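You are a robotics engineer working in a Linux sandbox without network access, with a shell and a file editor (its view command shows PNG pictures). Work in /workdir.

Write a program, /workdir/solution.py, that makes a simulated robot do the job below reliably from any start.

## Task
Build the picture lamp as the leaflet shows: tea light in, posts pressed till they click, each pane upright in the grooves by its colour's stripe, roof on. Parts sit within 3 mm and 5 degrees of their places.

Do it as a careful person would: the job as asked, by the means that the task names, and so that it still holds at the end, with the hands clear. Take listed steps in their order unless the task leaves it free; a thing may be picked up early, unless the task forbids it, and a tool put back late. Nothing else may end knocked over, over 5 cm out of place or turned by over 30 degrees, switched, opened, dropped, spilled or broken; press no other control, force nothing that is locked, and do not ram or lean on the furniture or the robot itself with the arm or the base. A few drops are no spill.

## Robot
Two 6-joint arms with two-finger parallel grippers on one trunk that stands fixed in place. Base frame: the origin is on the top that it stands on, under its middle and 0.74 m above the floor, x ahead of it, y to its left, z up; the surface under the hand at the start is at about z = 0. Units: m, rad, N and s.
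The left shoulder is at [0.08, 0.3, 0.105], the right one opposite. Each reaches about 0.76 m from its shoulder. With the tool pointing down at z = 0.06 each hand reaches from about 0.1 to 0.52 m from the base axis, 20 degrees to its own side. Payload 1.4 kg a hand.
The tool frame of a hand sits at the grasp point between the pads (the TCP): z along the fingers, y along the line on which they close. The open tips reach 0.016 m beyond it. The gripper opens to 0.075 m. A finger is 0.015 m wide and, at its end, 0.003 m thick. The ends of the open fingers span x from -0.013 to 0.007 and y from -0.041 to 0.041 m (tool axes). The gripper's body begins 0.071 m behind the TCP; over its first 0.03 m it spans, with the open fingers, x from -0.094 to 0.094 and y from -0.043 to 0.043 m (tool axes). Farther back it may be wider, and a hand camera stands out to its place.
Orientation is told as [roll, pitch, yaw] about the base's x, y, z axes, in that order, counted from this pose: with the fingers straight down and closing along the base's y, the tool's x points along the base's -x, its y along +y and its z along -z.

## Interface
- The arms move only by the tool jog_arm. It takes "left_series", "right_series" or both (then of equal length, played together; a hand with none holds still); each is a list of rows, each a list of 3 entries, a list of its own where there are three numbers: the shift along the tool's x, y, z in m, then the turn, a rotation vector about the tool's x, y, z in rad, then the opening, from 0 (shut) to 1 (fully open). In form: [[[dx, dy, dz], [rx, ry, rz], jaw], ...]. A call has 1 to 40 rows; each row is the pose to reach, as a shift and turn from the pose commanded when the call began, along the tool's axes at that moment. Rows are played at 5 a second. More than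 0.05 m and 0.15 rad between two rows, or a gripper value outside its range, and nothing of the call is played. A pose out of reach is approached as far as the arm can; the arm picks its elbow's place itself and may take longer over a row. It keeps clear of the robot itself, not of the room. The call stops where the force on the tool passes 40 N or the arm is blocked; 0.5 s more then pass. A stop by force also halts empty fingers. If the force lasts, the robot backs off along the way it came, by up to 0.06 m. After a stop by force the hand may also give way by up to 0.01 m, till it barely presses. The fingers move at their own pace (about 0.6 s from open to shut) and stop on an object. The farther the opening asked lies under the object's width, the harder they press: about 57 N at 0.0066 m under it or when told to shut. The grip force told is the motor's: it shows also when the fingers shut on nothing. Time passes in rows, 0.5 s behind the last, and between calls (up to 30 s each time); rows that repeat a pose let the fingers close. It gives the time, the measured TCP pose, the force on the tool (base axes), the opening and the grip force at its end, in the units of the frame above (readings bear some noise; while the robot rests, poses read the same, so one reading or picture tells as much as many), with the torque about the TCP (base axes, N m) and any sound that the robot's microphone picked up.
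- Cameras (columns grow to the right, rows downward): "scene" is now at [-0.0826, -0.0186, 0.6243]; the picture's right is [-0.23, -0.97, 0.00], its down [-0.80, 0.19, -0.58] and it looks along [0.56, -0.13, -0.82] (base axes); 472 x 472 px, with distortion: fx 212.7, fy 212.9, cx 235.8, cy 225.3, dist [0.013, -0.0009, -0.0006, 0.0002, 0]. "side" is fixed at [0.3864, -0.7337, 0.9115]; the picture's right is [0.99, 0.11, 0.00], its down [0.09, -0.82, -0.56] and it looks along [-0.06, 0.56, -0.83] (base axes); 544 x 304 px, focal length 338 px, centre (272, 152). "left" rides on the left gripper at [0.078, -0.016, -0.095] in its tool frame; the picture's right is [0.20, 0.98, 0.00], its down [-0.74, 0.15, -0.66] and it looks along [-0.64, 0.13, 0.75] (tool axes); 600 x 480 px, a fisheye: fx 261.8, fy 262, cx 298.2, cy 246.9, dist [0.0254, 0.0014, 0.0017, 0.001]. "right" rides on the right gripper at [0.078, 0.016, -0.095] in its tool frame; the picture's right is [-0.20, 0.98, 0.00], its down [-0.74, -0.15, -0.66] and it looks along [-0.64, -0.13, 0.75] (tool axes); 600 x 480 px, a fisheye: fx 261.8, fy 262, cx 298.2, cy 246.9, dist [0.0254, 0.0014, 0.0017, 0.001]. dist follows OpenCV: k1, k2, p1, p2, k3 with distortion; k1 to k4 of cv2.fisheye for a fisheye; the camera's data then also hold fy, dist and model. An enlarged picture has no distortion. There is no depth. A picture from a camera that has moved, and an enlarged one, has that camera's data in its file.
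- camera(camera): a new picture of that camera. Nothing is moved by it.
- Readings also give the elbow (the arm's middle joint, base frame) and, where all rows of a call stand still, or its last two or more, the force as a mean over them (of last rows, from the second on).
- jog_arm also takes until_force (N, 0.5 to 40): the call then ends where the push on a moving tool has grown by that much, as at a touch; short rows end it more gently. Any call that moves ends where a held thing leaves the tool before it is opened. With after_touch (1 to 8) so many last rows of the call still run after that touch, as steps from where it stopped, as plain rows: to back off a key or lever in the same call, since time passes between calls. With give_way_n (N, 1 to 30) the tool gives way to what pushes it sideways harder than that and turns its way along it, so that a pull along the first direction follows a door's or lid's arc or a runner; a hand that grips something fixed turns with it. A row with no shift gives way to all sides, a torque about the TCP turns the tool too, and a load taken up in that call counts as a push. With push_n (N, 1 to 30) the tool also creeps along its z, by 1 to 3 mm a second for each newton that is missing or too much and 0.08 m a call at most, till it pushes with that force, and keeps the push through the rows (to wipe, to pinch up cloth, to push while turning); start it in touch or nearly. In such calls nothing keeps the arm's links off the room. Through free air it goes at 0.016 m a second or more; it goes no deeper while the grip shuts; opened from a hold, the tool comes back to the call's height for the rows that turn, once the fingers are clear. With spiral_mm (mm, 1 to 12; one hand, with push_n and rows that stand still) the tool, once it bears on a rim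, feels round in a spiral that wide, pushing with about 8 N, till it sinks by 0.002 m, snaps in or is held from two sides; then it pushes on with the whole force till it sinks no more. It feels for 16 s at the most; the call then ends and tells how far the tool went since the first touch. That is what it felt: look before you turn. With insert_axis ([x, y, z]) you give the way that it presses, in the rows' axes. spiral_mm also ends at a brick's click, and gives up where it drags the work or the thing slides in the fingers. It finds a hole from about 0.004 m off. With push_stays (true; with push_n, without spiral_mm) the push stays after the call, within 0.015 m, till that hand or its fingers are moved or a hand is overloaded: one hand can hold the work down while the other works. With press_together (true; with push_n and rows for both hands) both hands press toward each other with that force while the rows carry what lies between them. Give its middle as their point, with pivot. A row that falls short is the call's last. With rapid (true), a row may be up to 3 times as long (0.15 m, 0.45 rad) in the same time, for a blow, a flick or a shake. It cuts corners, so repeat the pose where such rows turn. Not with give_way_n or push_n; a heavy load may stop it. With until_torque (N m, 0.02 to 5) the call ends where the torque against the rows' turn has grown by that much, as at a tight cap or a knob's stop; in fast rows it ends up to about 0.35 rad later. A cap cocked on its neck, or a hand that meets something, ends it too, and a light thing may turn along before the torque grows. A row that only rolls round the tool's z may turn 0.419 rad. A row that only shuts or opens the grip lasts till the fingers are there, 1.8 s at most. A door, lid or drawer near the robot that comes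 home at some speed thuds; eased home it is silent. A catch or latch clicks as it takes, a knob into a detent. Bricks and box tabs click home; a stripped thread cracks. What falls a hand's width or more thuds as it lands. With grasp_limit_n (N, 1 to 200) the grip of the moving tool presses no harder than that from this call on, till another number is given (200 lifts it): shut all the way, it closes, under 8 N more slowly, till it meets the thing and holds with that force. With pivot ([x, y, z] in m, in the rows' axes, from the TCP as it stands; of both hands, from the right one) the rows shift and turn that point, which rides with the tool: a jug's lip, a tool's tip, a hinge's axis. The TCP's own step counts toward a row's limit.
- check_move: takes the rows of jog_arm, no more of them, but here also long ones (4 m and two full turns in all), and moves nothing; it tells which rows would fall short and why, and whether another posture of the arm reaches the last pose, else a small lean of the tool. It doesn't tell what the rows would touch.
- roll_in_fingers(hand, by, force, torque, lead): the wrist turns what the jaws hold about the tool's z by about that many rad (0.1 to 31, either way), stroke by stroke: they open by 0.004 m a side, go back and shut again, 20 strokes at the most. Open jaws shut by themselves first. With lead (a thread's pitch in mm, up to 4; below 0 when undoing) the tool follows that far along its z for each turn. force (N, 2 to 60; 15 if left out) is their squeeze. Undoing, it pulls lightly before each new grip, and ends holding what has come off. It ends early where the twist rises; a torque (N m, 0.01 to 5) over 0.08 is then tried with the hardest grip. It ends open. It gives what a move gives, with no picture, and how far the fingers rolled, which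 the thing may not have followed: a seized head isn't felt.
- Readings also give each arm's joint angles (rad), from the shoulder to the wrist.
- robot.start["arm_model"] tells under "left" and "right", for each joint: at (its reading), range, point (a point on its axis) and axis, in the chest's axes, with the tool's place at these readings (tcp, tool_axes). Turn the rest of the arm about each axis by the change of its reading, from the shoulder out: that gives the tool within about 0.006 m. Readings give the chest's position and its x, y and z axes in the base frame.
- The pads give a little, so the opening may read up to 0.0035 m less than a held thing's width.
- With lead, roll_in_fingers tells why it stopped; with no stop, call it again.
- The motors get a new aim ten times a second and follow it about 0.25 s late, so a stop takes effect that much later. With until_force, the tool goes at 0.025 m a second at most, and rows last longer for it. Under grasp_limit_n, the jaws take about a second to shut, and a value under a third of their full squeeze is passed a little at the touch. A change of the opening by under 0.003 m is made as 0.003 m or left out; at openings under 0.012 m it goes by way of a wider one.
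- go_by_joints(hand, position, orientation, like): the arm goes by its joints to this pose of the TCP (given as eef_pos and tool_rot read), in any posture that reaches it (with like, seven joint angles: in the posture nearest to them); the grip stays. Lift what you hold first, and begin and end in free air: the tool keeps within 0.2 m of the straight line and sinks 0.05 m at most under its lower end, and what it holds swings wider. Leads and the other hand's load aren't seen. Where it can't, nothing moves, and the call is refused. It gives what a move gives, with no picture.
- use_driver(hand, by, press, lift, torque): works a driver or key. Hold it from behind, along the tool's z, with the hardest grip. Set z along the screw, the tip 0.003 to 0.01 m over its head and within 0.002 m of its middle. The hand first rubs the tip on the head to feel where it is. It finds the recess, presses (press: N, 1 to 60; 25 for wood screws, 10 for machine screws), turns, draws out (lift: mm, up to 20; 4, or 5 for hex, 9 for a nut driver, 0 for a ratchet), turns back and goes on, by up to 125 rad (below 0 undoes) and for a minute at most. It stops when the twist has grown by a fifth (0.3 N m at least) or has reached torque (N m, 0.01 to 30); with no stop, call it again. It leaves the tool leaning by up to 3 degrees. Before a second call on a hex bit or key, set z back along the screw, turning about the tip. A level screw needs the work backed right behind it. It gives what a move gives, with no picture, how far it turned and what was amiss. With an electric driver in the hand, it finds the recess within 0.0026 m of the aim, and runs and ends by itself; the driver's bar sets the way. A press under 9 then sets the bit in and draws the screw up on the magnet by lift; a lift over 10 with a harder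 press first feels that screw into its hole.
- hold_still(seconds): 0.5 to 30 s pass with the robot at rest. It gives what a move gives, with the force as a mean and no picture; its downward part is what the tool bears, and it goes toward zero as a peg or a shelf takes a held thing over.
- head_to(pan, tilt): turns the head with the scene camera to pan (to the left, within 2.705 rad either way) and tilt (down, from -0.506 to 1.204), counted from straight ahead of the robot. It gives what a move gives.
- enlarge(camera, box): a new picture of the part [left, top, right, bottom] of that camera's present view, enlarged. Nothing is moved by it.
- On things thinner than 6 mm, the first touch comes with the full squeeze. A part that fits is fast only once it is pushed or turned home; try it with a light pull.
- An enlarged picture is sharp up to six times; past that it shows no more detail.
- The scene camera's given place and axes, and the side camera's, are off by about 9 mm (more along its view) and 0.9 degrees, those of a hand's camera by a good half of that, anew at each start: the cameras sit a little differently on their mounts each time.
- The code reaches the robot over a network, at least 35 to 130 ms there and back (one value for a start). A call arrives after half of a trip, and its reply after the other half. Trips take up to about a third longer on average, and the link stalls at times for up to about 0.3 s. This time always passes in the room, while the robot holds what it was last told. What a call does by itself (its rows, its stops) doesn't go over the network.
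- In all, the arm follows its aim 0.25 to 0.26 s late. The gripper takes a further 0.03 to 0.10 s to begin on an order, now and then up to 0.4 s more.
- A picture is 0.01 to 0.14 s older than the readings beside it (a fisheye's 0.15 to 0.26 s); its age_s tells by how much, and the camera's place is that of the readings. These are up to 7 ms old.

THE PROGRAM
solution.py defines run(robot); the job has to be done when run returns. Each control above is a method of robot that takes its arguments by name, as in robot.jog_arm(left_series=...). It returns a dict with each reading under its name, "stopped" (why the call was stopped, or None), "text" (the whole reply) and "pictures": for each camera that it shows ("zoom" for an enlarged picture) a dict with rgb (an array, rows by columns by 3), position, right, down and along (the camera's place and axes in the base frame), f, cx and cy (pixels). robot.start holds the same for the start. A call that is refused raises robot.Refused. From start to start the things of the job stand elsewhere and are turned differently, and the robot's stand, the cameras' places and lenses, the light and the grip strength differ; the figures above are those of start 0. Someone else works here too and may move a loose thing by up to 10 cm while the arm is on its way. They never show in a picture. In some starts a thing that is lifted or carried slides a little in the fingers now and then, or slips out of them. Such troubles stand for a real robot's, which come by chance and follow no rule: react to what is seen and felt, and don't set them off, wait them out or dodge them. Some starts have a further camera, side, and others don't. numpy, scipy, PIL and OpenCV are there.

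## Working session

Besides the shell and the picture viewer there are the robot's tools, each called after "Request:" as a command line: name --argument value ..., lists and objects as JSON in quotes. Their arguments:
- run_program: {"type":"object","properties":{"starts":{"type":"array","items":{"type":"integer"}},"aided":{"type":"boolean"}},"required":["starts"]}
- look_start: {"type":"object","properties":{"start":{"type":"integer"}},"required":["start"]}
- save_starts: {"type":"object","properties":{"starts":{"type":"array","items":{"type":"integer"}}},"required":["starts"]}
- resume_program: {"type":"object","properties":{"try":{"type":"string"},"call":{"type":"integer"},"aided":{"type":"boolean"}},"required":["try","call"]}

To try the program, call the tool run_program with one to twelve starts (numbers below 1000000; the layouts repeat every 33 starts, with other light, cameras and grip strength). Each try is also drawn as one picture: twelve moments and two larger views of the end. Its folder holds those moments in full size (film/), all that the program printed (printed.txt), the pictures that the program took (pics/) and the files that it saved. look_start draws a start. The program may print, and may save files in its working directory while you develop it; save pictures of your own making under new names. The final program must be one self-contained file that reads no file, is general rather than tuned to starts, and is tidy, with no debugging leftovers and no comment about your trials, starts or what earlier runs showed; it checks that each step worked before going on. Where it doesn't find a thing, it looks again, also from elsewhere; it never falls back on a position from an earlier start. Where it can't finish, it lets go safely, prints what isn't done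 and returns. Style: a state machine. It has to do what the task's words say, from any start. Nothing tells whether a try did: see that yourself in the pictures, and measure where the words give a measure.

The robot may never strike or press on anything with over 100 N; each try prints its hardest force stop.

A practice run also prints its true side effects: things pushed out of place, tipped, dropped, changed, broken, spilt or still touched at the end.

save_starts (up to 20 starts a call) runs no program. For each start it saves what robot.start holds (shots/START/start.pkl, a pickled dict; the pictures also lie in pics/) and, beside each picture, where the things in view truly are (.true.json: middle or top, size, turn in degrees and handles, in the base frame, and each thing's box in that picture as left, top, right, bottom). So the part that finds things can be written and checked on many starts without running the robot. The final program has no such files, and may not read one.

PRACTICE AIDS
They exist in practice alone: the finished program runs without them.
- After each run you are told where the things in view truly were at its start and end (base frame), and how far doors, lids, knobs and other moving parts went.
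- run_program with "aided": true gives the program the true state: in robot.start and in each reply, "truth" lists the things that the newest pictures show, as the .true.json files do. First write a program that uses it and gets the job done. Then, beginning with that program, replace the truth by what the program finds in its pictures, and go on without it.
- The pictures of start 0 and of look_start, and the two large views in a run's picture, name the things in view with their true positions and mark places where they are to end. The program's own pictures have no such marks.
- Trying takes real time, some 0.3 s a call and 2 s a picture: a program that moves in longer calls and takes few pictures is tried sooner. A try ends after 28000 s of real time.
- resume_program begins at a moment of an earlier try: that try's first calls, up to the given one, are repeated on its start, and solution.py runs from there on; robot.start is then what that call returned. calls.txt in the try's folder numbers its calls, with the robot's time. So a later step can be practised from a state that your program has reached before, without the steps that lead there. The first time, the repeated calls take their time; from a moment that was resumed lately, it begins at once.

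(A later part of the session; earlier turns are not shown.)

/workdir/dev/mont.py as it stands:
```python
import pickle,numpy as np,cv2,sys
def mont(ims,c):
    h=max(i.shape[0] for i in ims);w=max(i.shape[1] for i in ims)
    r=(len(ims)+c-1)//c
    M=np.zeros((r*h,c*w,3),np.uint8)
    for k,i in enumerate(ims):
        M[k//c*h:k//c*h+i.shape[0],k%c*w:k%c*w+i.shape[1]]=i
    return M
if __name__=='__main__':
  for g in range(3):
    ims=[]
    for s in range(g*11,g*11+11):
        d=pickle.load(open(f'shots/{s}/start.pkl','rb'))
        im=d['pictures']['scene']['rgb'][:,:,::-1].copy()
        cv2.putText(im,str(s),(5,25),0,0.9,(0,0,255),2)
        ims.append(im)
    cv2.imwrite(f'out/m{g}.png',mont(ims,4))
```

```bash
cd /workdir; cp -r src bak/src031; wc -l src/*.py; cat src/e_survey.py; ls runs | tail -8
```

```text
   167 src/a_geometry.py
   152 src/b_shapes.py
   116 src/c_parts.py
   301 src/d_vision.py
    71 src/e_survey.py
   111 src/f_room.py
   188 src/g_arm.py
   111 src/h_world.py
   266 src/i_plans.py
   140 src/j_bench.py
   411 src/l_job.py
  2034 total
# ---------------------------------------------------------------- finding things on the table

HEAD_TILT, SURE = 0.95, 0.55


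def stitched(tiles):
    """One picture made of enlarged ones that were taken from the same place."""
    f = tiles[len(tiles) // 2]["f"]
    spans = np.array([(np.array([[0, 0], tile["rgb"].shape[1::-1]]) - [tile["cx"], tile["cy"]]) * f / tile["f"]
                      for tile in tiles])
    low = spans[:, 0].min(0)
    size = tuple((spans[:, 1].max(0) - low).astype(int).tolist())
    rgb = np.zeros((*size[::-1], 3), np.uint8)
    for tile, span in zip(tiles, spans):
        scale = f / tile["f"]
        warp = np.column_stack([np.eye(2) * scale, span[0] - low + (scale - 1) / 2])
        cv2.warpAffine(tile["rgb"], warp, size, rgb, borderMode=cv2.BORDER_TRANSPARENT)
    return {**tiles[0], "rgb": rgb, "f": f, "fy": f, "cx": -low[0], "cy": -low[1]}


def overview(robot, camera):
    """A sharp picture of the table from a camera that is not on a hand."""
    size = np.tile(robot.start["pictures"][camera]["rgb"].shape[1::-1], 2) - 1
    tops = (0.128, 0.457) if camera == "scene" else (0, 0.329, 0.658)
    boxes = [np.array([left, top, left + 0.342, top + 0.342]) * size for top in tops for left in (0, 0.329, 0.658)]
    data = stitched([robot.enlarge(camera=camera, box=box.round().astype(int).tolist())["pictures"]["zoom"]
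                     for box in boxes])
    return Picture(data, table_colour(data["rgb"]))


def likely_places(picture, bodies):
    """The places where all the colours of some bodies gather, ringed by the table's grey; the likeliest first."""
    step = 0.004
    table = np.stack(np.meshgrid(np.arange(-0.1, 0.85, step), np.arange(-0.9, 0.9, step), 0), -1)[:, :, 0]
    points = np.vstack([apply(T, shape.faces[:, :3]) for shape, T in bodies])
    materials = np.concatenate([shape.faces[:, 6] for shape, _ in bodies]).astype(int)

    def density(material, height, radius):
        like, inside = picture.likeness(apply(inv(picture.T), table + UP * height), material)
        return cv2.GaussianBlur(np.where(inside, like, 0.7 * (material == LIGHT)), (0, 0), radius / step)

    merit = np.clip(2 * density(LIGHT, 0, 0.1) - density(LIGHT, 0, 0.07), 0, 1) ** 2
    for material in set(materials) - {LIGHT}:
        height, radius = points[materials == material, 2].mean(), norm(points[materials == material].std(0))
        merit *= np.maximum(density(material, height, 0.7 * radius) - density(material, height, 1.8 * radius), 0)
    for _ in range(10):
        place = table[np.unravel_index(merit.argmax(), merit.shape)]
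        merit[norm(table - place) < 0.05] = -1
        yield place


def resemblance(picture, bodies, screens):
    """From 0 to 1, how well a picture shows the colours of some bodies."""
    return Pattern(bodies, picture.T[:3, 3], screens).scores(picture, picture.T, np.eye(4)[None])[0]


def find(picture, bodies, screens):
    """Seeks some bodies, given in a frame that stands on the table; gives how well they fit, and that frame's pose."""
    camera, best = picture.T, (0.0, None)
    for place in likely_places(picture, bodies):
        T = pose(place)
        for radius, step, turns in ((0.04, 0.005, range(0, 360, 12)), (0.008, 0.002, range(-6, 7, 3))):
            T = sweep(picture, camera, moved(bodies, T), T[:3, 3], radius, step, np.radians(turns), screens)[0] @ T
        fit = Fit([picture], camera, moved(bodies, T), [0.008] * 3 + [0.012, 0.012, 0.05], screens, (6, 4, 2.5, 2))
        T = fit.motion @ T
        merit = resemblance(picture, moved(bodies, T), screens) * fit.support * min(fit.count / 50, 1)
        if merit > best[0]:
            best = merit, T
        if best[0] > SURE:
            break
    return best
030_start140
030_start146
031_start100
031_start102
031_start105
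031_start109
031_start111
031_start132
```

```bash
cd /workdir; cat src/j_bench.py
```

```text
# ---------------------------------------------------------------- the bench

PARK, LOOKOUT = np.array([0, -0.6, 1.6, 0.6, 0, 0]), np.array([0, -0.25, 1.75, 1.45, 0, 0])
YAW = np.eye(6)[0]


class Bench:
    """The arms and the things on the table, and the looks that keep track of them."""

    def __init__(self, robot):
        self.robot, self.arms, self.out = robot, [Arm(robot, side) for side in SIDES], None
        self.lamp, self.leaflet = Group("base", base_shape([PAINT] * 4)), Group("leaflet", LEAFLET)
        self.light, self.roof = Group("tea light", TEA_LIGHT), Group("roof", ROOF)
        self.posts = Group("post holder", POST_HOLDER, [pose([x * MM, 0, SLOT_FLOOR * MM]) for x in POST_SLOTS], [POST] * 4)
        self.panes = Group("pane holder", PANE_HOLDER, [pose([0, y * MM, SLOT_FLOOR * MM]) for y in PANE_SLOTS],
                           [PANES[PAINT]] * 4)
        self.groups = [self.lamp, self.posts, self.panes, self.roof, self.light, self.leaflet]
        self.belief, self.missing = Belief(self.arms, self.groups), set(self.groups)

    def bodies(self, without=None):
        return [body for group in self.groups if group is not without and group.T is not None
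                for body in group.bodies()]

    def room(self, arm, without=None, extra=()):
        """What an arm has to keep clear of while the other one is parked."""
        other = self.arms[1 - self.arms.index(arm)]
        return Room([*self.bodies(without), *extra],
                    arm_balls(other.side, other.chain.forward(PARK), hand_balls(other.side, 75)[-17:]))

    def bring(self, arm, T):
        """Takes an arm's tool to a pose, once the other arm is out of the way."""
        if self.out is not arm:
            self.park()
        self.out = arm
        arm.travel(arm.chain.joints(arm.chain.eased(T)), self.room(arm))

    def park(self):
        if self.out is not None:
            self.out.travel(PARK, self.room(self.out))
        self.out = None

    def views(self):
        """Pictures of the table from one place after another, each with how good a match will do by then."""
        self.park()
        for pan, enough in ((0.0, SURE), (0.5, SURE), (-0.5, 0.48)):
            self.robot.head_to(pan=pan, tilt=HEAD_TILT)
            yield overview(self.robot, "scene"), enough
        if "side" in self.robot.start["pictures"]:
            yield overview(self.robot, "side"), 0.48
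        for arm, yaw in itertools.product(self.arms, (-0.6, 0.0, 0.6)):
            if arm.load is None:
                self.bring(arm, arm.chain.forward(LOOKOUT + YAW * yaw))
                picture = arm.picture()
                picture.T = arm.camera
                yield picture, 0.48
        self.robot.head_to(pan=0.0, tilt=HEAD_TILT)
        yield overview(self.robot, "scene"), 0.38

    def survey(self):
        """Seeks the missing groups all over the table, and notes which of the others have been moved."""
        finds = {group: (0.0,) for group in self.groups if group in self.missing or group.T is not None}
        for count, (picture, enough) in enumerate(self.views()):
            for group in (group for group in finds if finds[group][0] <= SURE):
                screens = [body for other, (merit, *found) in finds.items() if merit > SURE
                           for body in moved(other.contents(), found[1])]
                merit, T = find(picture, group.contents(), screens)
                if merit > finds[group][0]:
                    finds[group] = merit, picture, T, screens
            if all(finds[group][0] > enough or (group is self.leaflet and count >= 2) for group in self.missing):
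                break
        placed = [group for group, (merit, *found) in finds.items()
                  if merit > enough and (group in self.missing or norm((found[1] - group.T)[:2, 3]) > 0.04)]
        for group in placed:
            group.take_stock(*finds[group][1:])
            group.T = levelled(finds[group][2])
        if placed:
            self.belief.renew(placed)
        self.missing -= {*placed, self.leaflet}
        if self.missing:
            raise Setback(f"the {' and the '.join(group.name for group in self.missing)} cannot be found")

    def locate(self, arm, group, picture, screens, radius):
        """The motion that takes a group to where a wide picture shows it, within a radius."""
        turns = (0,) if group is self.light else np.linspace(-3.5, 3.5, 5) * radius
        levels = (0,) if arm in self.belief.sighted else np.linspace(-0.02, 0.02, 5)
        motion, _ = sweep(picture, arm.camera, group.bodies(), group.T[:3, 3], radius, 0.002, turns, screens, levels)
        return Fit([picture], arm.camera, moved(group.bodies(), motion), [0.01] * 3 + [0.04] * 3, screens,
                   COARSE).motion @ motion

    def observe(self, arm, group, *spots, radius=0.0):
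        """Measures a group with an arm's camera, and seeks it farther off where it is not as expected.

        spots: sets of points to be looked at closely. Gives the pictures.
        """
        self.belief.age(arm)
        pictures = [arm.picture()] + [arm.picture(spot) for spot in spots]
        screens = arm.hand_bodies() + ([arm.held] if arm.load else []) + self.bodies(group)
        best = 0.0, None, None
        for reach in (reach for reach in (0.0, 0.012, 0.04) if reach >= radius and best[0] < 0.75):
            motion = self.locate(arm, group, pictures[0], screens, reach) if reach else np.eye(4)
            firm, loose = (moved(bodies, motion) for bodies in group.split())
            fit = Fit(pictures, arm.camera, firm, [0.004] * 3 + [0.025] * 3, screens + loose)
            seen = fit.motion @ motion @ group.T
            standing = abs(seen[2, 3]) < 0.012 and lean_of(seen) < 0.08 or arm not in self.belief.sighted
            if standing and fit.count > 25 and fit.support > best[0] + 0.03:
                best = fit.support, seen, fit
        support, seen, fit = best
        if support < max(0.55, group.clarity - 0.12 if radius > 0.02 else 0):
            self.missing.add(group)
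            group.clarity = 0.0
            raise Setback(f"the {group.name} is not where it was")
        if radius > 0.02 and group.slots:
            group.clarity = support
        self.belief.update(arm, group, seen, fit.centre, fit.information)
        return pictures

    def measure_part(self, arm, pictures, group, name, spread):
        """Measures one part within its group; gives its pose in the group's frame and the fit's support.

        The part may lean any way in its slot, so the fit starts from several leans.
        """
        shape, T = group.parts[name]
        screens = arm.hand_bodies() + group.bodies(name) + self.bodies(group)
        results = []
        for lean in ([0, 0], [0.045, 0], [-0.045, 0], [0, 0.045], [0, -0.045]):
            start = group.T @ T @ twist(np.array([0, 0, 0, *lean, 0]), UP * 10 * MM)
            fit = Fit(pictures, arm.camera, [(shape, start)], spread, screens, FINE, start[:3, :3], start[:3, 3])
            results.append((inv(group.T) @ fit.motion @ start, fit.support - 0.04 * any(lean)))
        return max(results, key=lambda result: result[1])

    def measure_load(self, arm, pictures):
        """Measures how the part sits in the fingers, with one more picture of its top; tells whether it is seen."""
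        shape, T = arm.held
        top = min(apply(T, [vertex for vertex in shape.vertices if vertex[2] > shape.high[2] - MM]),
                  key=lambda point: norm(point - arm.camera[:3, 3]))
        pictures = pictures + [arm.picture(top + corners([-0.01, -0.01, -0.022], [0.01, 0.01, 0.006]))]
        merit, seat = fit_held(pictures, arm.camera, arm.tool, *arm.load, arm.hand_bodies() + self.bodies(), arm.touched)
        if merit > 0.4:
            arm.load, arm.touched = (shape, seat), False
        return merit > 0.4
```

```bash
cd /workdir; cat src/l_job.py
```

```text
# ---------------------------------------------------------------- the job

SOCKETS = [pose(R @ np.array([SOCKET, SOCKET, DECK - PEG]) * MM) for R in QUARTERS]
GROOVES = [pose(R @ np.array([SOCKET, 0, DECK]) * MM, R @ QUARTERS[1]) for R in QUARTERS]
RETRY_PLACES = [(0, 0), (0, 0), (0, 0.8), (0, -0.8), (0.8, 0), (-0.8, 0), (0, 1.6), (0, -1.6)]
MOST_SETBACKS, MOST_TURNS = 8, 8


def holds(arm, kind):
    return -3.6 < arm.opening / MM - kind.width < 2.5 and arm.opening > 0.8 * MM


class Job:
    """The state machine. Each state does one thing, checks it, and gives the next state.

    A state whose check fails raises a Setback, which leads to the state recover.
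    """

    def __init__(self, robot):
        self.bench, self.stages, self.plan, self.origin = Bench(robot), [], None, None
        self.home, self.goal_turn, self.turns = None, 0.0, 0
        self.tries, self.setbacks, self.failures = 0, [], collections.Counter()

    # -------- states: getting ready

    def prepare(self):
        """Draws the arms back, and finds where the cameras sit on the hands."""
        for arm in self.bench.arms:
            yaw = arm.posture[0]
            for way in ([LOOKOUT + YAW * yaw], [PARK + [yaw / 2, 0, 0.15, 0.5, 0, 0], PARK]):
                if arm.finger_fit < 0.85:
                    arm.calibrate()
                arm.sweep([arm.posture, *way])
            if arm.finger_fit < 0.7:
                arm.calibrate()
        return self.survey

    def survey(self):
        bench = self.bench
        bench.survey()
        if not self.stages:
            stripes = [colour for colour in bench.lamp.shape.materials if colour in PANE_COLOURS]
            self.home, self.stages = bench.lamp.T, [
                [Step("tea light", LIGHT_KIND, TEA_LIGHT, pose(UP * DECK * MM), bench.light)],
                [Step(f"post {k + 1}", POST_KIND, POST, seat, bench.posts) for k, seat in enumerate(SOCKETS)],
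                [Step(f"{PANE_COLOURS[colour]} pane", PANE_KIND, PANES[colour], seat, bench.panes)
                 for colour, seat in zip(stripes, GROOVES)],
                [Step("roof", ROOF_KIND, ROOF, pose(UP * (DECK - PEG + POST_LENGTH - ROOF_SEAT) * MM), bench.roof)]]
        return self.rethink if any(arm.load for arm in bench.arms) else self.choose

    def choose(self):
        stage = next((stage for stage in self.stages if undone(stage)), None)
        if stage is None or self.beaten():
            return self.finish
        steps, lamp, planner = undone(stage), self.bench.lamp.T, Planner(self.bench, self.failures)
        if stage[0].kind is PANE_KIND and self.turns < MOST_TURNS:
            pairs = [undone(stage[k::2]) for k in (0, 1)]
            self.goal_turn, steps = planner.arrange(self.stages[1], pairs, heading(inv(self.home) @ lamp))
            if self.goal_turn:
                self.plan = planner.turning(self.stages[1], 0, self.goal_turn)
                return self.turn_lamp if self.plan.arm in self.bench.belief.sighted else self.take_bearings
        plan = max((planner.plan(step, lamp) for step in steps), key=self.urgency)
        if plan.cost == np.inf:
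            raise Setback(f"no arm can bring the {steps[0].name} to its place")
        self.plan = plan
        return self.reach if plan.arm in self.bench.belief.sighted else self.take_bearings

    def urgency(self, plan):
        """Far seats come first, since parts in the near ones would hide them."""
        if plan.cost == np.inf:
            return -np.inf
        return norm((self.bench.lamp.T @ plan.seat)[:3, 3] - SHOULDER[plan.arm.side])

    def take_bearings(self):
        """An arm's first look goes to the base, which shows best how far the hand is from its readings."""
        plan, bench = self.plan, self.bench
        bench.bring(plan.arm, backed(bench.lamp.T @ plan.seat @ plan.grip, 0.09))
        bench.observe(plan.arm, bench.lamp, radius=0.04)
        return self.choose

    # -------- states: taking a part

    def close_in(self, group, goal, spot):
        """Brings the open hand to just short of a grasp, given in a group's frame; gives the last pictures."""
        arm = self.plan.arm
        arm.jaw = self.plan.step.kind.opening * MM
        self.bench.bring(arm, backed(group.T @ goal, 0.09))
        self.bench.observe(arm, group, radius=0.04)
        arm.go(arm.chain.eased(backed(group.T @ goal, 0.04)))
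        return self.bench.observe(arm, group, apply(group.T, spot))

    def take_hold(self, group, goal):
        arm, kind = self.plan.arm, self.plan.step.kind
        arm.go(backed(group.T @ goal, 0.025), group.T @ goal, speed=0.012, until_force=22)
        if norm(gap(group.T @ goal, arm.tool)[:3]) > 1.2 * MM:
            arm.go(group.T @ goal, rest=1)
        arm.set_jaw(0, grasp_limit_n=kind.squeeze)
        if not holds(arm, kind):
            raise Setback(f"the fingers have missed the {self.plan.step.name}")

    def reach(self):
        plan, source = self.plan, self.plan.source
        part = source.part(plan.name)
        pictures = self.close_in(source, part @ plan.turn @ plan.grip, apply(part, plan.step.shape.box * 1.1))
        if plan.name is not None:
            part, support = self.bench.measure_part(plan.arm, pictures, source, plan.name, [0.001, 0.001, 0.0005] + [0.03] * 3)
            if support < 0.4:
                self.bench.missing.add(source)
                raise Setback(f"the {plan.step.name} is not seen in the {source.name}")
            source.parts[plan.name] = plan.step.shape, part
        return self.grasp

    def grasp(self):
        plan = self.plan
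        arm, source, kind = plan.arm, plan.source, plan.step.kind
        part = source.part(plan.name) @ plan.turn
        self.take_hold(source, part @ plan.grip)
        self.bench.observe(arm, source)
        miss = gap(np.eye(4), inv(arm.tool) @ source.T @ part @ plan.grip)
        arm.load = plan.step.shape, twist(miss * [1, 0, 1, 0, 1, 0], np.zeros(3)) @ inv(plan.grip)
        arm.clicked, arm.touched, self.tries, self.origin = False, False, 0, source.T @ part
        if plan.name is None:
            source.T = None
        else:
            del source.parts[plan.name]
            self.bench.belief.doubt(source, 0.002, 0.02)
        if source is plan.target:
            return self.press_home if kind is POST_KIND else self.withdraw
        return self.lift

    def lift(self):
        arm, rise = self.plan.arm, UP * self.plan.step.kind.lift * MM
        arm.go(shifted(arm.tool, rise * 0.7), arm.chain.eased(shifted(arm.tool, rise)), speed=0.015)
        self.check_grip()
        return self.carry

    # -------- states: setting a part

    def check_grip(self):
        if not holds(self.plan.arm, self.plan.step.kind):
            raise Setback(f"the {self.plan.step.name} has slipped out of the fingers")

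    def tool_for(self, height, place=(0, 0), tilt=0.0):
        """The tool's pose that holds the part so over its seat."""
        return self.plan.target.T @ self.plan.poised(height, place, tilt) @ inv(self.plan.arm.load[1])

    def offset(self):
        """Where the part's leading corner is from where it belongs, in mm along the seat's axes."""
        plan = self.plan
        return (apply(inv(plan.target.T @ plan.seat) @ plan.arm.held[1], plan.corner) - plan.corner) / MM

    def inset(self):
        """Where the part is lowered; a little elsewhere after each miss."""
        return np.add(self.plan.step.kind.inset, RETRY_PLACES[self.tries])

    def watch(self, radius=0.0):
        """Looks at the seat and the held part, and gives the offset."""
        plan, bench = self.plan, self.bench
        self.check_grip()
        spot = apply(plan.arm.held[1], plan.corner + corners([-0.022, -0.022, -0.01], [0.022, 0.022, 0.03]))
        seen = bench.measure_load(plan.arm, bench.observe(plan.arm, plan.target, spot, radius=radius))
        if not seen and self.offset()[2] > plan.entry + 5:
            raise Setback(f"the {plan.step.name} is not seen in the fingers")
        return self.offset()

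    def sink(self, height, place, tilt, extra):
        """Lowers the part to a height or till it rests; gives the extra way that the joints' friction called for."""
        for _ in range(4):
            self.plan.arm.press([self.tool_for(height - extra, place, tilt)] * 2)
            above = self.offset()[2] - height
            if above < 0.7 or self.plan.arm.force[2] > 6:
                break
            extra += min(above, 1.2)
        return extra

    def draw_out(self, rise):
        """Lifts the part by stages; tells whether it comes free."""
        stages = np.diff([0, *np.arange(0.008, rise - 0.004, 0.025), rise])
        return not self.plan.arm.clicked and all(map(self.plan.arm.pull, stages))

    def carry(self):
        plan, kind = self.plan, self.plan.step.kind
        self.bench.bring(plan.arm, self.tool_for(plan.entry + 40, kind.inset, kind.tilt))
        self.watch(radius=0.04)
        return self.line_up

    def line_up(self):
        plan, kind = self.plan, self.plan.step.kind
        for height in [9] * int(self.offset()[2] > plan.entry + 15) + [2.5] + [2] * 5:
            plan.arm.go(self.tool_for(plan.entry + height, self.inset(), kind.tilt), speed=0.015)
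            if abs(plan.place(self.watch()) - self.inset()).max() < kind.aim and height < 3:
                break
        return self.enter

    def enter(self):
        plan, kind = self.plan, self.plan.step.kind
        low, deep = plan.entry - kind.dip, plan.entry - kind.bite
        extra = self.sink(low, self.inset(), kind.tilt, 0.3)
        miss = np.clip(plan.place(self.watch()) - self.inset(), -3, 3)
        if self.offset()[2] > plan.entry - 0.4:
            return self.withdraw
        wiggle = np.array(kind.wiggle) - np.append(0.6 * miss, 0)
        plan.arm.press([self.tool_for(low - extra - more, place, kind.tilt) for *place, more in wiggle])
        place, height = wiggle[-1, :2], low - wiggle[-1, 2]
        extra = self.sink(height, place, kind.tilt, extra)
        self.watch()
        plan.arm.press([self.tool_for(deep - extra + (height - deep) * share, place * share ** 0.5, kind.tilt * share)
                        for share in (0.85, 0.7, 0.5, 0.3, 0.1, 0)])
        self.sink(deep, (0, 0), 0, extra)
        return self.lower if self.watch()[2] < deep + 0.4 * kind.bite else self.withdraw

    def withdraw(self):
        """Lifts a part that has not gone in. A post that has stood on the rim has shown how far off it truly is."""
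        plan, arm = self.plan, self.plan.arm
        above = self.offset()[2] - plan.entry
        if plan.step.kind is POST_KIND and abs(above) < 6:
            ray = unit(arm.held[1][:3, 3] - arm.camera[:3, 3])
            arm.shift_load(ray * -0.7 * above * MM / ray[2])
        if not self.draw_out(max(9 - above, 6) * MM):
            return self.release
        self.tries += 1
        if self.tries >= len(RETRY_PLACES):
            raise Setback(f"the {plan.step.name} does not go in")
        self.watch()
        return self.line_up

    def lower(self):
        plan = self.plan
        height, stride = plan.entry - plan.step.kind.bite, 8
        while height > 0:
            start, height, stride = height, max(height - stride, 0), min(2 * stride, 32)
            plan.arm.press([self.tool_for(at) for at in np.linspace(start, height, 7)[1:]] + [self.tool_for(height)])
            if self.watch()[2] > height + 5:
                return self.withdraw
        return self.press_home if plan.step.kind is POST_KIND and plan.target is self.bench.lamp else self.set_down

    def press_home(self):
        """Presses a post till it clicks. Without a click, it counts as home only if it holds against a pull."""
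        plan, arm = self.plan, self.plan.arm
        for force in range(0, 40, 4):
            if arm.clicked or arm.push((plan.target.T @ plan.seat)[:3, 3], force, 4)["stopped"]:
                break
        arm.follow([arm.aim, self.tool_for(0)], 0.015, touching=True)
        if not arm.clicked and self.watch()[2] < 3:
            arm.clicked = not arm.pull(0.007)
        return self.release if arm.clicked else self.withdraw

    def set_down(self):
        self.sink(0, (0, 0), 0, 1)
        return self.release

    def let_go(self):
        arm = self.plan.arm
        arm.load = None
        arm.set_jaw(self.plan.step.kind.opening * MM, grasp_limit_n=200)
        arm.go(*(arm.chain.eased(backed(arm.tool, distance)) for distance in (0.03, 0.06)), speed=0.02)
        self.bench.belief.doubt(self.plan.target, 0.002, 0.02)

    def release(self):
        plan, in_lamp = self.plan, self.plan.target is self.bench.lamp
        plan.target.parts[plan.slot] = plan.step.shape, plan.seat
        if plan.step.kind is POST_KIND and plan.arm.clicked:
            plan.step.done, self.setbacks = True, []
        self.let_go()
        return self.inspect if in_lamp and not plan.step.done else self.choose

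    def inspect(self):
        """Measures the part that has been set, and takes it up again if it is out of place."""
        plan, bench, lamp = self.plan, self.bench, self.bench.lamp
        for distance in (0.06, 0.035, 0.09):
            bench.bring(plan.arm, backed(lamp.T @ plan.seat @ plan.grip, distance))
            pictures = bench.observe(plan.arm, lamp, apply(lamp.T @ plan.seat, plan.step.shape.box * 1.1))
            T, support = bench.measure_part(plan.arm, pictures, lamp, plan.step.name, [0.003] * 3 + [0.04] * 3)
            in_place = support > 0.6 and norm(gap(plan.seat, T)[:3]) < 2.8 * MM and lean_of(T) < 0.05
            if in_place and plan.step.kind is not POST_KIND:
                plan.step.done, self.setbacks = True, []
                return self.choose
        self.note(Setback(f"the {plan.step.name} does not sit right"))
        if support > 0.6:
            lamp.parts[plan.step.name] = plan.step.shape, T
        self.plan = dataclasses.replace(plan, source=lamp, name=plan.step.name, turn=np.eye(4))
        return self.give_up if self.beaten() else self.reach

    def turn_lamp(self):
        plan, lamp = self.plan, self.bench.lamp
        arm, goal = plan.arm, plan.seat @ plan.grip
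        self.turns += 1
        self.failures["turn"] += 0.25
        self.close_in(lamp, goal, apply(plan.seat, POST.box * 1.1))
        self.take_hold(lamp, goal)
        held = inv(lamp.T) @ arm.tool
        way = [turned(lamp.T, angle) @ held for angle in np.linspace(0, self.goal_turn, 12)]
        arm.follow(way, speed=0.008, touching=True)
        for _ in range(4):
            short, aim = gap(arm.tool, way[-1]) * [1, 1, 0, 0, 0, 1], arm.aim
            if abs(short[5]) > 0.02:
                arm.press([twist(short * share, aim[:3, 3]) @ aim for share in (0.3, 0.6, 0.9, 0.9)])
        lamp.T = levelled(arm.tool @ inv(held))
        arm.press([twist(gap(arm.aim, arm.tool) * share, arm.aim[:3, 3]) @ arm.aim for share in (0.4, 0.8, 0.8)])
        self.let_go()
        self.bench.observe(arm, lamp, radius=0.012)
        return self.choose

    # -------- states: when something has gone wrong

    def note(self, setback):
        self.setbacks.append(setback)
        if self.plan and not self.bench.missing:
            self.failures[self.plan.step.name, self.plan.arm] += 1
            self.failures[self.plan.step.name, self.plan.arm, id(self.plan.grip)] += 0.5

    def beaten(self, more=0):
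        return len(self.setbacks) >= MOST_SETBACKS + more

    def after(self, setback):
        """The state that follows a setback."""
        self.note(setback)
        return self.report if self.beaten(6) else self.recover

    def recover(self):
        """Gets the hand clear of the work, with its part if it still has one."""
        plan, bench = self.plan, self.bench
        arm = bench.out
        if plan and arm is plan.arm:
            if arm.load and holds(arm, plan.step.kind):
                if not self.draw_out(max(0.14 - apply(arm.held[1], plan.step.shape.box)[:, 2].min(), 0.005)):
                    return self.release
            else:
                if arm.load:
                    self.seek_dropped()
                self.let_go()
        if self.beaten():
            return self.give_up
        unchecked = plan and plan.step.name in bench.lamp.parts and not plan.step.done
        if unchecked:
            bench.survey()
        return self.inspect if unchecked else self.survey

    def seek_dropped(self):
        step = self.plan.step
        self.bench.missing.add(step.source)
        if step.source.slots:
            slot = min(set(range(4)) - set(step.source.parts))
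            step.source.parts[slot] = step.shape, step.source.slots[slot]

    def aim_at(self, target, seats):
        """Plans to set the part in hand into the best of some seats; tells whether any can be reached."""
        plan, room = self.plan, self.bench.room(self.plan.arm)
        held = dataclasses.replace(plan, grip=inv(plan.arm.load[1]), target=target)
        option = cheapest(seated(dataclasses.replace(held, slot=slot), seat, target.T, room) for slot, seat in seats.items())
        if option.cost < np.inf:
            self.plan = dataclasses.replace(option, grip=plan.grip)
        return option.cost < np.inf

    def rethink(self):
        """Goes on with the part in hand if that still looks possible, else puts it back."""
        plan, bench = self.plan, self.bench
        if plan.target is not bench.lamp or self.tries >= len(RETRY_PLACES) - 2:
            return self.put_back
        self.tries += 2
        return self.carry if self.aim_at(bench.lamp, {plan.step.name: plan.step.seat}) else self.put_back

    def put_back(self):
        """Sends the part to a free slot of its holder, or else to the table."""
        holder, self.tries = self.plan.step.source, 0
        free = {slot: seat for slot, seat in enumerate(holder.slots) if slot not in holder.parts}
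        return self.carry if self.aim_at(holder, free) else self.lay_down

    def lay_down(self):
        """Stands the part on a free spot of the table, near where it was taken."""
        plan, bench = self.plan, self.bench
        arm, room = plan.arm, bench.room(plan.arm)
        spots = sorted(grid(0.24, 0.03), key=lambda shift: norm(shift[:3, 3]))
        tools = (shifted(turned(levelled(shift @ self.origin), angle), UP * 0.015) @ inv(arm.load[1])
                 for shift in spots for angle in (0, 0.5, -0.5))
        tool = next((T for T in tools if stance_cost(arm.chain, [T], room, arm.balls()) < 1.5), None)
        if tool is None:
            raise Setback(f"there is no room for the {plan.step.name}")
        bench.bring(arm, shifted(tool, UP * 0.02))
        arm.go(tool)
        arm.follow([tool, shifted(tool, UP * -0.02)], 0.004, until_force=8)
        if not plan.step.source.slots:
            plan.step.source.T = levelled(arm.held[1])
            bench.belief.doubt(plan.step.source, 0.005, 0.05)
        self.let_go()
        return self.choose

    # -------- states: the end

    def give_up(self):
        if any(arm.load for arm in self.bench.arms):
            return self.lay_down if self.beaten(2) else self.put_back
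        return self.finish

    def finish(self):
        self.bench.park()
        return self.report

    def report(self):
        left = [step.name for stage in self.stages for step in undone(stage)] if self.stages else ["the whole lamp"]
        print(f"Not done: {', '.join(left)}; {self.setbacks[0]}." if left else "The lamp is built.")


def run(robot):
    job = Job(robot)
    state = job.prepare
    while state:
        try:
            state = state()
        except (Setback, robot.Refused) as setback:
            state = job.after(setback)
```

```bash
cd /workdir; cat src/d_vision.py; cat dev/cp.py
```

```text
# ---------------------------------------------------------------- pictures
# A "body" is a pair: a shape and its pose.

class Lens:
    """A camera's projection and its place as the readings give it."""

    def __init__(self, data):
        U, _, V = np.linalg.svd(np.array([data["right"], data["down"], data["along"]], float).T)
        self.T = pose(data["position"], U @ V)
        self.focal = np.array([data["f"], data.get("fy") or data["f"]])
        self.centre = np.array([data["cx"], data["cy"]]) - 0.5
        self.size = np.array(data["rgb"].shape[1::-1])
        self.model, self.dist = data.get("model"), data.get("dist")

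    def pixels(self, points):
        """Where points, given in the camera's axes, fall in the picture."""
        k, xy = self.dist, points[..., :2]
        if self.model == "fisheye":
            radius = norm(xy) + 1e-12
            a = np.arctan2(radius, points[..., 2])
            xy = xy * (a * (1 + k[0] * a ** 2 + k[1] * a ** 4 + k[2] * a ** 6 + k[3] * a ** 8) / radius)[..., None]
        else:
            xy = xy / np.maximum(points[..., 2:], 1e-3)
            if k is not None:
                r2 = np.minimum((xy ** 2).sum(-1, keepdims=True), 4)
                xy = xy * (1 + k[0] * r2 + k[1] * r2 ** 2)
        return xy * self.focal + self.centre

    def contains(self, uv, border=2):
        inside = ((uv >= border) & (uv <= self.size - 1 - border)).all(-1)
        return inside & (norm(uv - self.centre) < 0.48 * self.size[0]) if self.model == "fisheye" else inside


def table_colour(rgb):
    """The colour of the grey table, which fills most of a wide picture."""
    pixels = cv2.blur(rgb, (5, 5))[::4, ::4].reshape(-1, 3).astype(np.float32) + 1
    level = pixels.mean(1)
    pixels = pixels[(np.ptp(pixels, axis=1) < 0.25 * level) & (level > 0.55 * np.percentile(level, 90))]
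    return np.median(pixels / pixels.mean(1, keepdims=True), 0) * np.percentile(pixels.mean(1), 60)


class Picture(Lens):
    """A picture with its colours measured against the table's."""

    def __init__(self, data, white):
        super().__init__(data)
        self.rgb = cv2.GaussianBlur(data["rgb"].astype(np.float32), (0, 0), 0.7) / white.astype(np.float32)
        self.index = colour_index(cv2.GaussianBlur(self.rgb, (0, 0), 0.7))

    def likeness(self, points, materials):
        """How well the pixels at points (camera axes) match the materials, and which are in the picture."""
        uv = self.pixels(points)
        inside = self.contains(uv, 0)
        u, v = np.moveaxis(np.where(inside[..., None], uv + 0.5, 0).astype(np.int32), -1, 0)
        return COLOUR_TABLE[self.index[v, u], materials], inside


def moved(bodies, motion):
    return [(shape, motion @ T) for shape, T in bodies]


def hidden(points, eye, bodies, material=None):
    points = points + unit(eye - points) * 0.6 * MM
    result = np.zeros(len(points), bool)
    for shape, T in bodies:
        back = inv(T)
        result[~result] = shape.hides(apply(back, points[~result]), apply(back, eye), material)
    return result


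class Edges:
    """The edge points of some bodies that can be seen from an eye."""

    def __init__(self, bodies, eye, screens=()):
        rows = []
        for shape, T in bodies:
            e = shape.edges
            view = apply(inv(T), eye) - e[:, :3]
            first, second = (e[:, 6:9] * view).sum(1) > 0, (e[:, 9:12] * view).sum(1) > 0
            outline = (first != second) | (first & (e[:, 16] == OUTLINE))
            keep = outline | (first & second & (e[:, 16] == CREASE))
            e, R = e[keep], T[:3, :3]
            rows.append(np.column_stack([apply(T, e[:, :3]), e[:, 3:6] @ R.T, e[:, 12:15] @ R.T, e[:, 15],
                                         outline[keep]]))
        rows = np.vstack(rows)
        across = unit(np.cross(rows[:, 3:6], eye - rows[:, :3]))
        across *= np.sign((across * rows[:, 6:9]).sum(1))[:, None]
        keep = ~hidden(rows[:, :3] + across * 0.1 * MM, eye, bodies)
        for side in (-1, 1):
            keep[keep] = ~hidden((rows[:, :3] + side * across * 0.8 * MM)[keep], eye, screens)
        rows, self.across = rows[keep], across[keep]
        self.points, self.along = rows[:, :3], rows[:, 3:6]
        self.material, self.outline = rows[:, 9].astype(int), rows[:, 10] > 0


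def face_points(bodies, eye, screens=()):
    """The points on the bodies' faces that can be seen from an eye, and their materials."""
    points, materials = [], []
    for shape, T in bodies:
        f = shape.faces
        f = f[(unit(apply(inv(T), eye) - f[:, :3]) * f[:, 3:6]).sum(1) > 0.15]
        points.append(apply(T, f[:, :3]))
        materials.append(f[:, 6].astype(int))
    points, materials = np.vstack(points), np.concatenate(materials)
    keep = ~hidden(points, eye, [*bodies, *screens])
    return points[keep], materials[keep]


class Sighting:
    """Where some edge points are found in a picture, sought within reach metres across their edges."""

    def __init__(self, picture, to_camera, edges, reach):
        uv, along, across = (picture.pixels(apply(to_camera, edges.points + step * 0.1 * MM))
                             for step in (0, edges.along, edges.across))
        self.picture, self.inside = picture, picture.contains(uv, 4)
        self.scale = np.median(norm(across - uv)[self.inside]) / (0.1 * MM) if self.inside.any() else 1.0
        self.reach = np.clip(np.ceil(reach * self.scale), 2, 32)
        along = unit(along - uv)
        self.normal = np.stack([along[:, 1], -along[:, 0]], 1)
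        self.normal *= np.sign((self.normal * (across - uv)).sum(1))[:, None]
        steps = np.arange(-self.reach - 2.5, self.reach + 2.6, 0.5)
        line = (uv[:, None] + self.normal[:, None] * steps[:, None]).astype(np.float32)
        profile = sum(cv2.remap(picture.rgb, line + np.float32(along[:, None] * aside), None, cv2.INTER_LINEAR,
                                borderMode=cv2.BORDER_REPLICATE) for aside in (-1.5, 0, 1.5)) / 3
        like = COLOUR_TABLE[colour_index(profile), edges.material[:, None]]
        contrast = norm(profile[:, 7:-3] - profile[:, 3:-7])
        strength = contrast / (0.25 + profile[:, 5:-5].mean(2))
        inner, outer, steps = like[:, :-10], like[:, 10:], steps[5:-5]
        fitting = np.where(edges.outline[:, None], (inner + 0.03) * (1.25 - outer), np.maximum(inner, outer) + 0.03)
        peak = np.zeros_like(contrast, bool)
        peak[:, 1:-1] = (contrast[:, 1:-1] >= contrast[:, :-2]) & (contrast[:, 1:-1] > contrast[:, 2:])
        score = peak * (strength > 0.04) * np.minimum(strength, 0.5) * fitting * np.exp(-0.7 * (steps / self.reach) ** 2)
        row, best = np.arange(len(uv)), np.clip(score.argmax(1), 1, len(steps) - 2)
        a, b, c = (contrast[row, best + k] for k in (-1, 0, 1))
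        offset = steps[best] + np.clip(0.25 * (a - c) / np.minimum(a - 2 * b + c, -1e-9), -0.25, 0.25)
        self.uv, self.found = uv + self.normal * offset[:, None], self.inside & (score[row, best] > 0.005)
        self.blur = max(0.45, 0.1 * MM * self.scale)

    def misses(self, points):
        """How many pixels the points, given in the camera's axes, lie off the edges that were found."""
        return ((self.picture.pixels(points) - self.uv) * self.normal).sum(1) * self.inside


COARSE, FINE = (10, 6, 4, 2.5, 1.5, 1), (4, 2.5, 1.5, 1, 0.6, 0.4)


class Fit:
    """Fits bodies that move as one to pictures taken from one place.

    spread: how far the bodies may be expected to be off, as shifts along and turns about the given axes;
    reaches: how many mm from the model each round seeks the edges.
    Results: motion (takes the bodies to where they are seen), centre and information (of a twist about
    that centre), support (the share of the outline that was found), match (the same, of all edges) and
    count (of the outline's points).
    """

    def __init__(self, pictures, camera, bodies, spread, screens=(), reaches=FINE, axes=np.eye(3), centre=None):
        self.motion, self.information = np.eye(4), np.zeros((6, 6))
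        self.support, self.match, self.count = 0.0, 0.0, 0
        if centre is None:
            centre = np.mean([apply(T, shape.box).mean(0) for shape, T in bodies], 0)
        prior = np.kron(np.eye(2), axes).T / np.asarray(spread, float)[:, None]
        x, back = np.zeros(6), inv(camera)
        self.centre = centre
        for reach in reaches:
            start = twist(x, centre)
            edges = Edges([(shape, start @ T) for shape, T in bodies], camera[:3, 3], screens)
            if len(edges.points) < 8:
                return
            sightings = [Sighting(picture, back, edges, reach * MM) for picture in pictures]
            points = apply(inv(start), edges.points)

            def misses(x):
                seen = apply(back @ twist(x, centre), points)
                return np.concatenate([sighting.misses(seen) for sighting in sightings])

            found = np.concatenate([sighting.found for sighting in sightings])
            span, blur = np.repeat([(sighting.reach, sighting.blur) for sighting in sightings], len(points), 0).T
            J = np.stack([misses(x + step) - misses(x) for step in np.eye(6) * 1e-5], 1) / 1e-5
            for share in np.geomspace(1 / 2, 1 / 6, 5):
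                miss, scale = misses(x), np.maximum(span * share, blur)
                weight = found / (1 + (miss / scale) ** 2) ** 2 / (2 * scale) ** 2
                self.information = J.T @ (J * weight[:, None])
                x = x - np.linalg.solve(self.information + prior.T @ prior,
                                        J.T @ (weight * miss) + prior.T @ prior @ x)
        self.motion, self.centre = twist(x, centre), centre + x[:3]
        inside = np.concatenate([sighting.inside for sighting in sightings])
        outline = inside & np.tile(edges.outline, len(pictures))
        hits = found & (np.abs(misses(x)) < 2.5 * blur)
        self.count = int(outline.sum())
        self.support, self.match = hits[outline].sum() / max(self.count, 1), hits.sum() / max(inside.sum(), 1)


class Pattern:
    """What colours to expect where on and around some bodies, each material weighing about the same."""

    def __init__(self, bodies, eye, screens=(), margin=3 * MM, most=260):
        points, materials = face_points(bodies, eye, screens)
        edges = Edges(bodies, eye, screens)
        groups = []
        for material in np.unique(np.append(materials, edges.material[edges.outline])):
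            on, rim = points[materials == material], edges.outline & (edges.material == material)
            within, around = (edges.points[rim] + edges.across[rim] * step for step in (-1.2 * MM, margin))
            within, around = (at[hidden(eye + (at - eye) * 3, eye, bodies, material) == covered]
                              for at, covered in ((within, True), (around, False)))
            groups.append((np.vstack([on, within[~hidden(within + unit(eye - within) * 5 * MM, eye, bodies)]]),
                           material, 1))
            if material != LIGHT:
                groups.append((around, material, -1))
        groups = [group for group in groups if len(group[0])]
        shares = np.array([len(group[0]) for group in groups]) ** 0.5
        rows = [np.zeros((0, 5))]
        for (points, material, sign), share in zip(groups, shares / max(shares.sum(), 1)):
            points = points[np.unique(np.linspace(0, len(points) - 1, int(most * share) + 1).astype(int))]
            rows.append(np.column_stack([points, np.full((len(points), 2), [material, sign * share / len(points)])]))
        rows = np.vstack(rows)
        self.points, self.material, self.weight = rows[:, :3], rows[:, 3].astype(int), rows[:, 4]

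    def scores(self, picture, camera, motions):
        """From 0 to 1, how well the picture shows the pattern after each of the motions."""
        motions = (inv(camera) @ motions).astype(np.float32)
        points = self.points.astype(np.float32) @ motions[:, :3, :3].transpose(0, 2, 1) + motions[:, None, :3, 3]
        like, inside = picture.likeness(points, self.material)
        return np.where(inside, np.where(self.weight > 0, like, 1 - like), 0.4) @ np.abs(self.weight)


def grid(radius, step, axes=np.eye(3), levels=(0,)):
    """Shifts that fill a disc, or a stack of discs, as motions."""
    ticks = np.arange(-round(radius / step), round(radius / step) + 1) * step
    shifts = np.array(list(itertools.product(ticks, ticks, levels)))
    shifts = shifts[norm(shifts[:, :2]) <= radius + step / 2]
    motions = np.tile(np.eye(4), (len(shifts), 1, 1))
    motions[:, :3, 3] = shifts @ axes.T
    return motions


def sweep(picture, camera, bodies, centre, radius, step, turns=(0,), screens=(), levels=(0,)):
    """Slides and turns bodies over the table; gives the motion that fits the picture best, and its score."""
    slides, best = grid(radius, step, levels=levels), (np.eye(4), -1)
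    for turn in turns:
        swivel = twist(np.array([0, 0, 0, 0, 0, turn]), centre)
        pattern = Pattern([(shape, swivel @ T) for shape, T in bodies], camera[:3, 3], screens, max(step, 2.5 * MM))
        scores = pattern.scores(picture, camera, slides) - 0.01 * (norm(slides[:, :3, 3]) / radius) ** 2
        if scores.max() > best[1]:
            best = slides[scores.argmax()] @ swivel, scores.max()
    return best


# The ways in which a part may slip: how far sideways, how far up, and by what angles about the pads' axis.
SLIDES, SWINGS = np.arange(-24, 7, 1.5) * MM, np.linspace(-0.42, 0.42, 71)
SWUNG, SLID = ([0], [0], SWINGS), ([0], SLIDES, [0])
SLID_AND_SWUNG, ASTRAY = ([0], SLIDES, SWINGS), (np.arange(-9, 10, 3) * MM, SLIDES, SWINGS)


def fit_held(pictures, camera, tool, shape, seat, screens, touched):
    """How a part sits in the fingers, as a merit and a pose in the tool's frame, from how it sat before.

    One camera tells little of a part's distance, so the simplest account of the pictures is taken: a part
    that has touched something tends to swing between the pads, one that hangs free to slide down.
    """
    middle, hinge = tool[:3, 3], tool[:3, 1]
    aside = unit(np.cross(hinge, (tool @ seat)[:3, 2]))
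    axes = np.column_stack([aside, hinge, np.cross(aside, hinge)])

    def fitted(start, slide, swing):
        fit = Fit(pictures, camera, [(shape, start)], [1e-6, 0.001, slide + 1e-6, 0.012, swing + 1e-5, 0.012],
                  screens, (2.5, 1.5, 1, 0.6, 0.4), axes, middle)
        return fit.match * (fit.count > 40), fit.motion @ start

    def best_of(ranges, count):
        slips = np.array(list(itertools.product(*ranges)))
        motions = np.tile([twist(np.append(np.zeros(3), hinge * swing), middle) for swing in ranges[2]],
                          (len(ranges[0]) * len(ranges[1]), 1, 1))
        motions[:, :3, 3] += slips[:, :2] @ axes[:, ::2].T
        scores = np.mean([pattern.scores(picture, camera, motions) for picture in pictures], 0)
        order, fits = np.argsort(norm(slips * [2, 1, 0.1]) - scores), []
        for _ in range(count):
            fits.append(fitted(motions[order[0]] @ still, 0.002 * any(ranges[1]), 0.02 * any(ranges[2])))
            order = order[norm((slips[order] - slips[order[0]]) / [0.004, 0.004, 0.05]) > 1]
        return max(fits, key=lambda fit: fit[0])

    still = fitted(tool @ seat, 0, 0)[1]
    merit, T = fitted(still, 0, 0.003)
    pattern, bar = Pattern([(shape, still)], camera[:3, 3], screens, 1.2 * MM, 700), merit
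    for ranges, count, good, toll in ((SLID, 2, 1, 0.04 if touched else -0.01), (SWUNG, 2, 0.85, 0.03),
                                      (SLID_AND_SWUNG, 3, 0.75, 0.06), (ASTRAY, 4, 0.6, 0.1)):
        if merit < good and len(pattern.points):
            better, slipped = best_of(ranges, count)
            sunk = (middle - apply(slipped @ inv(still), middle))[2] > 1.5 * MM
            toll = toll if sunk else max(toll, 0.04)
            if better - toll > bar:
                merit, T, bar = better, slipped, better - toll
    return merit, inv(tool) @ T


def enlarged(robot, camera, lens, points):
    """An enlarged picture that holds the points, given in the camera's axes, as far as they are in view."""
    uv = np.clip(lens.pixels(points), 0, lens.size - 1)
    side = np.clip(np.ptp(uv, axis=0).max(), 60, lens.size.min() - 2)
    low = np.clip((uv.min(0) + uv.max(0) - side) / 2, 0, lens.size - 1 - side)
    return robot.enlarge(camera=camera, box=[int(v) for v in (*low, *(low + side))])["pictures"]["zoom"]
# exec this: gives cp(path) -> job (offline)
import os,sys,glob,pickle; os.environ['OMP_NUM_THREADS']='1'; os.environ['OPENBLAS_NUM_THREADS']='1'; sys.path.insert(0,'/workdir/dev')
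exec(open('/workdir/dev/lamp.py').read())
np.set_printoptions(precision=2,suppress=True,linewidth=200)
class _Un(pickle.Unpickler):
    def persistent_load(s,n): return None if n=='robot' else eval(n)
    def find_class(s,m,n): return globals()[n] if n in globals() and isinstance(globals()[n],type) and 'numpy' not in m else super().find_class(m,n)
def cp(p): return _Un(open(sorted(glob.glob('/workdir/runs/'+p+'*'))[0],'rb')).load()[0]
def raw(run,n):
    data,white=pickle.load(open(f'/workdir/runs/{run}/raw/{n:03d}.pkl','rb')); data=dict(data,rgb=cv2.imdecode(data['rgb'],1)[:,:,::-1].copy()); return Picture(data,white)
def fitrec(run,n): return pickle.load(open(f'/workdir/runs/{run}/fits/{n:03d}.pkl','rb'))
def six(g): return '[%5.1f %5.1f %5.1f | %4.1f %4.1f %4.1f]'%(*(g[:3]*1000),*np.degrees(g[3:]))
from mont import mont
def draw(pic,cam,bodies,screens=(),text=''):
    im=(np.clip(pic.rgb/1.3,0,1)**0.6*255).astype('u1')[:,:,::-1].copy()
    if bodies:
        e=Edges(bodies,cam[:3,3],screens)
        for q,o in zip(np.clip(pic.pixels(apply(inv(cam),e.points)),-1e4,1e4),e.outline): cv2.circle(im,(int(q[0]*16),int(q[1]*16)),9 if pic.model is None else 3,(255,0,255) if o else (255,255,0),-1,cv2.LINE_AA,4)
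    cv2.putText(im,text,(4,14),0,0.5,(0,0,255),1); return im
def save(ims,c=3): cv2.imwrite('/workdir/out/a.png',mont(ims,c))
```

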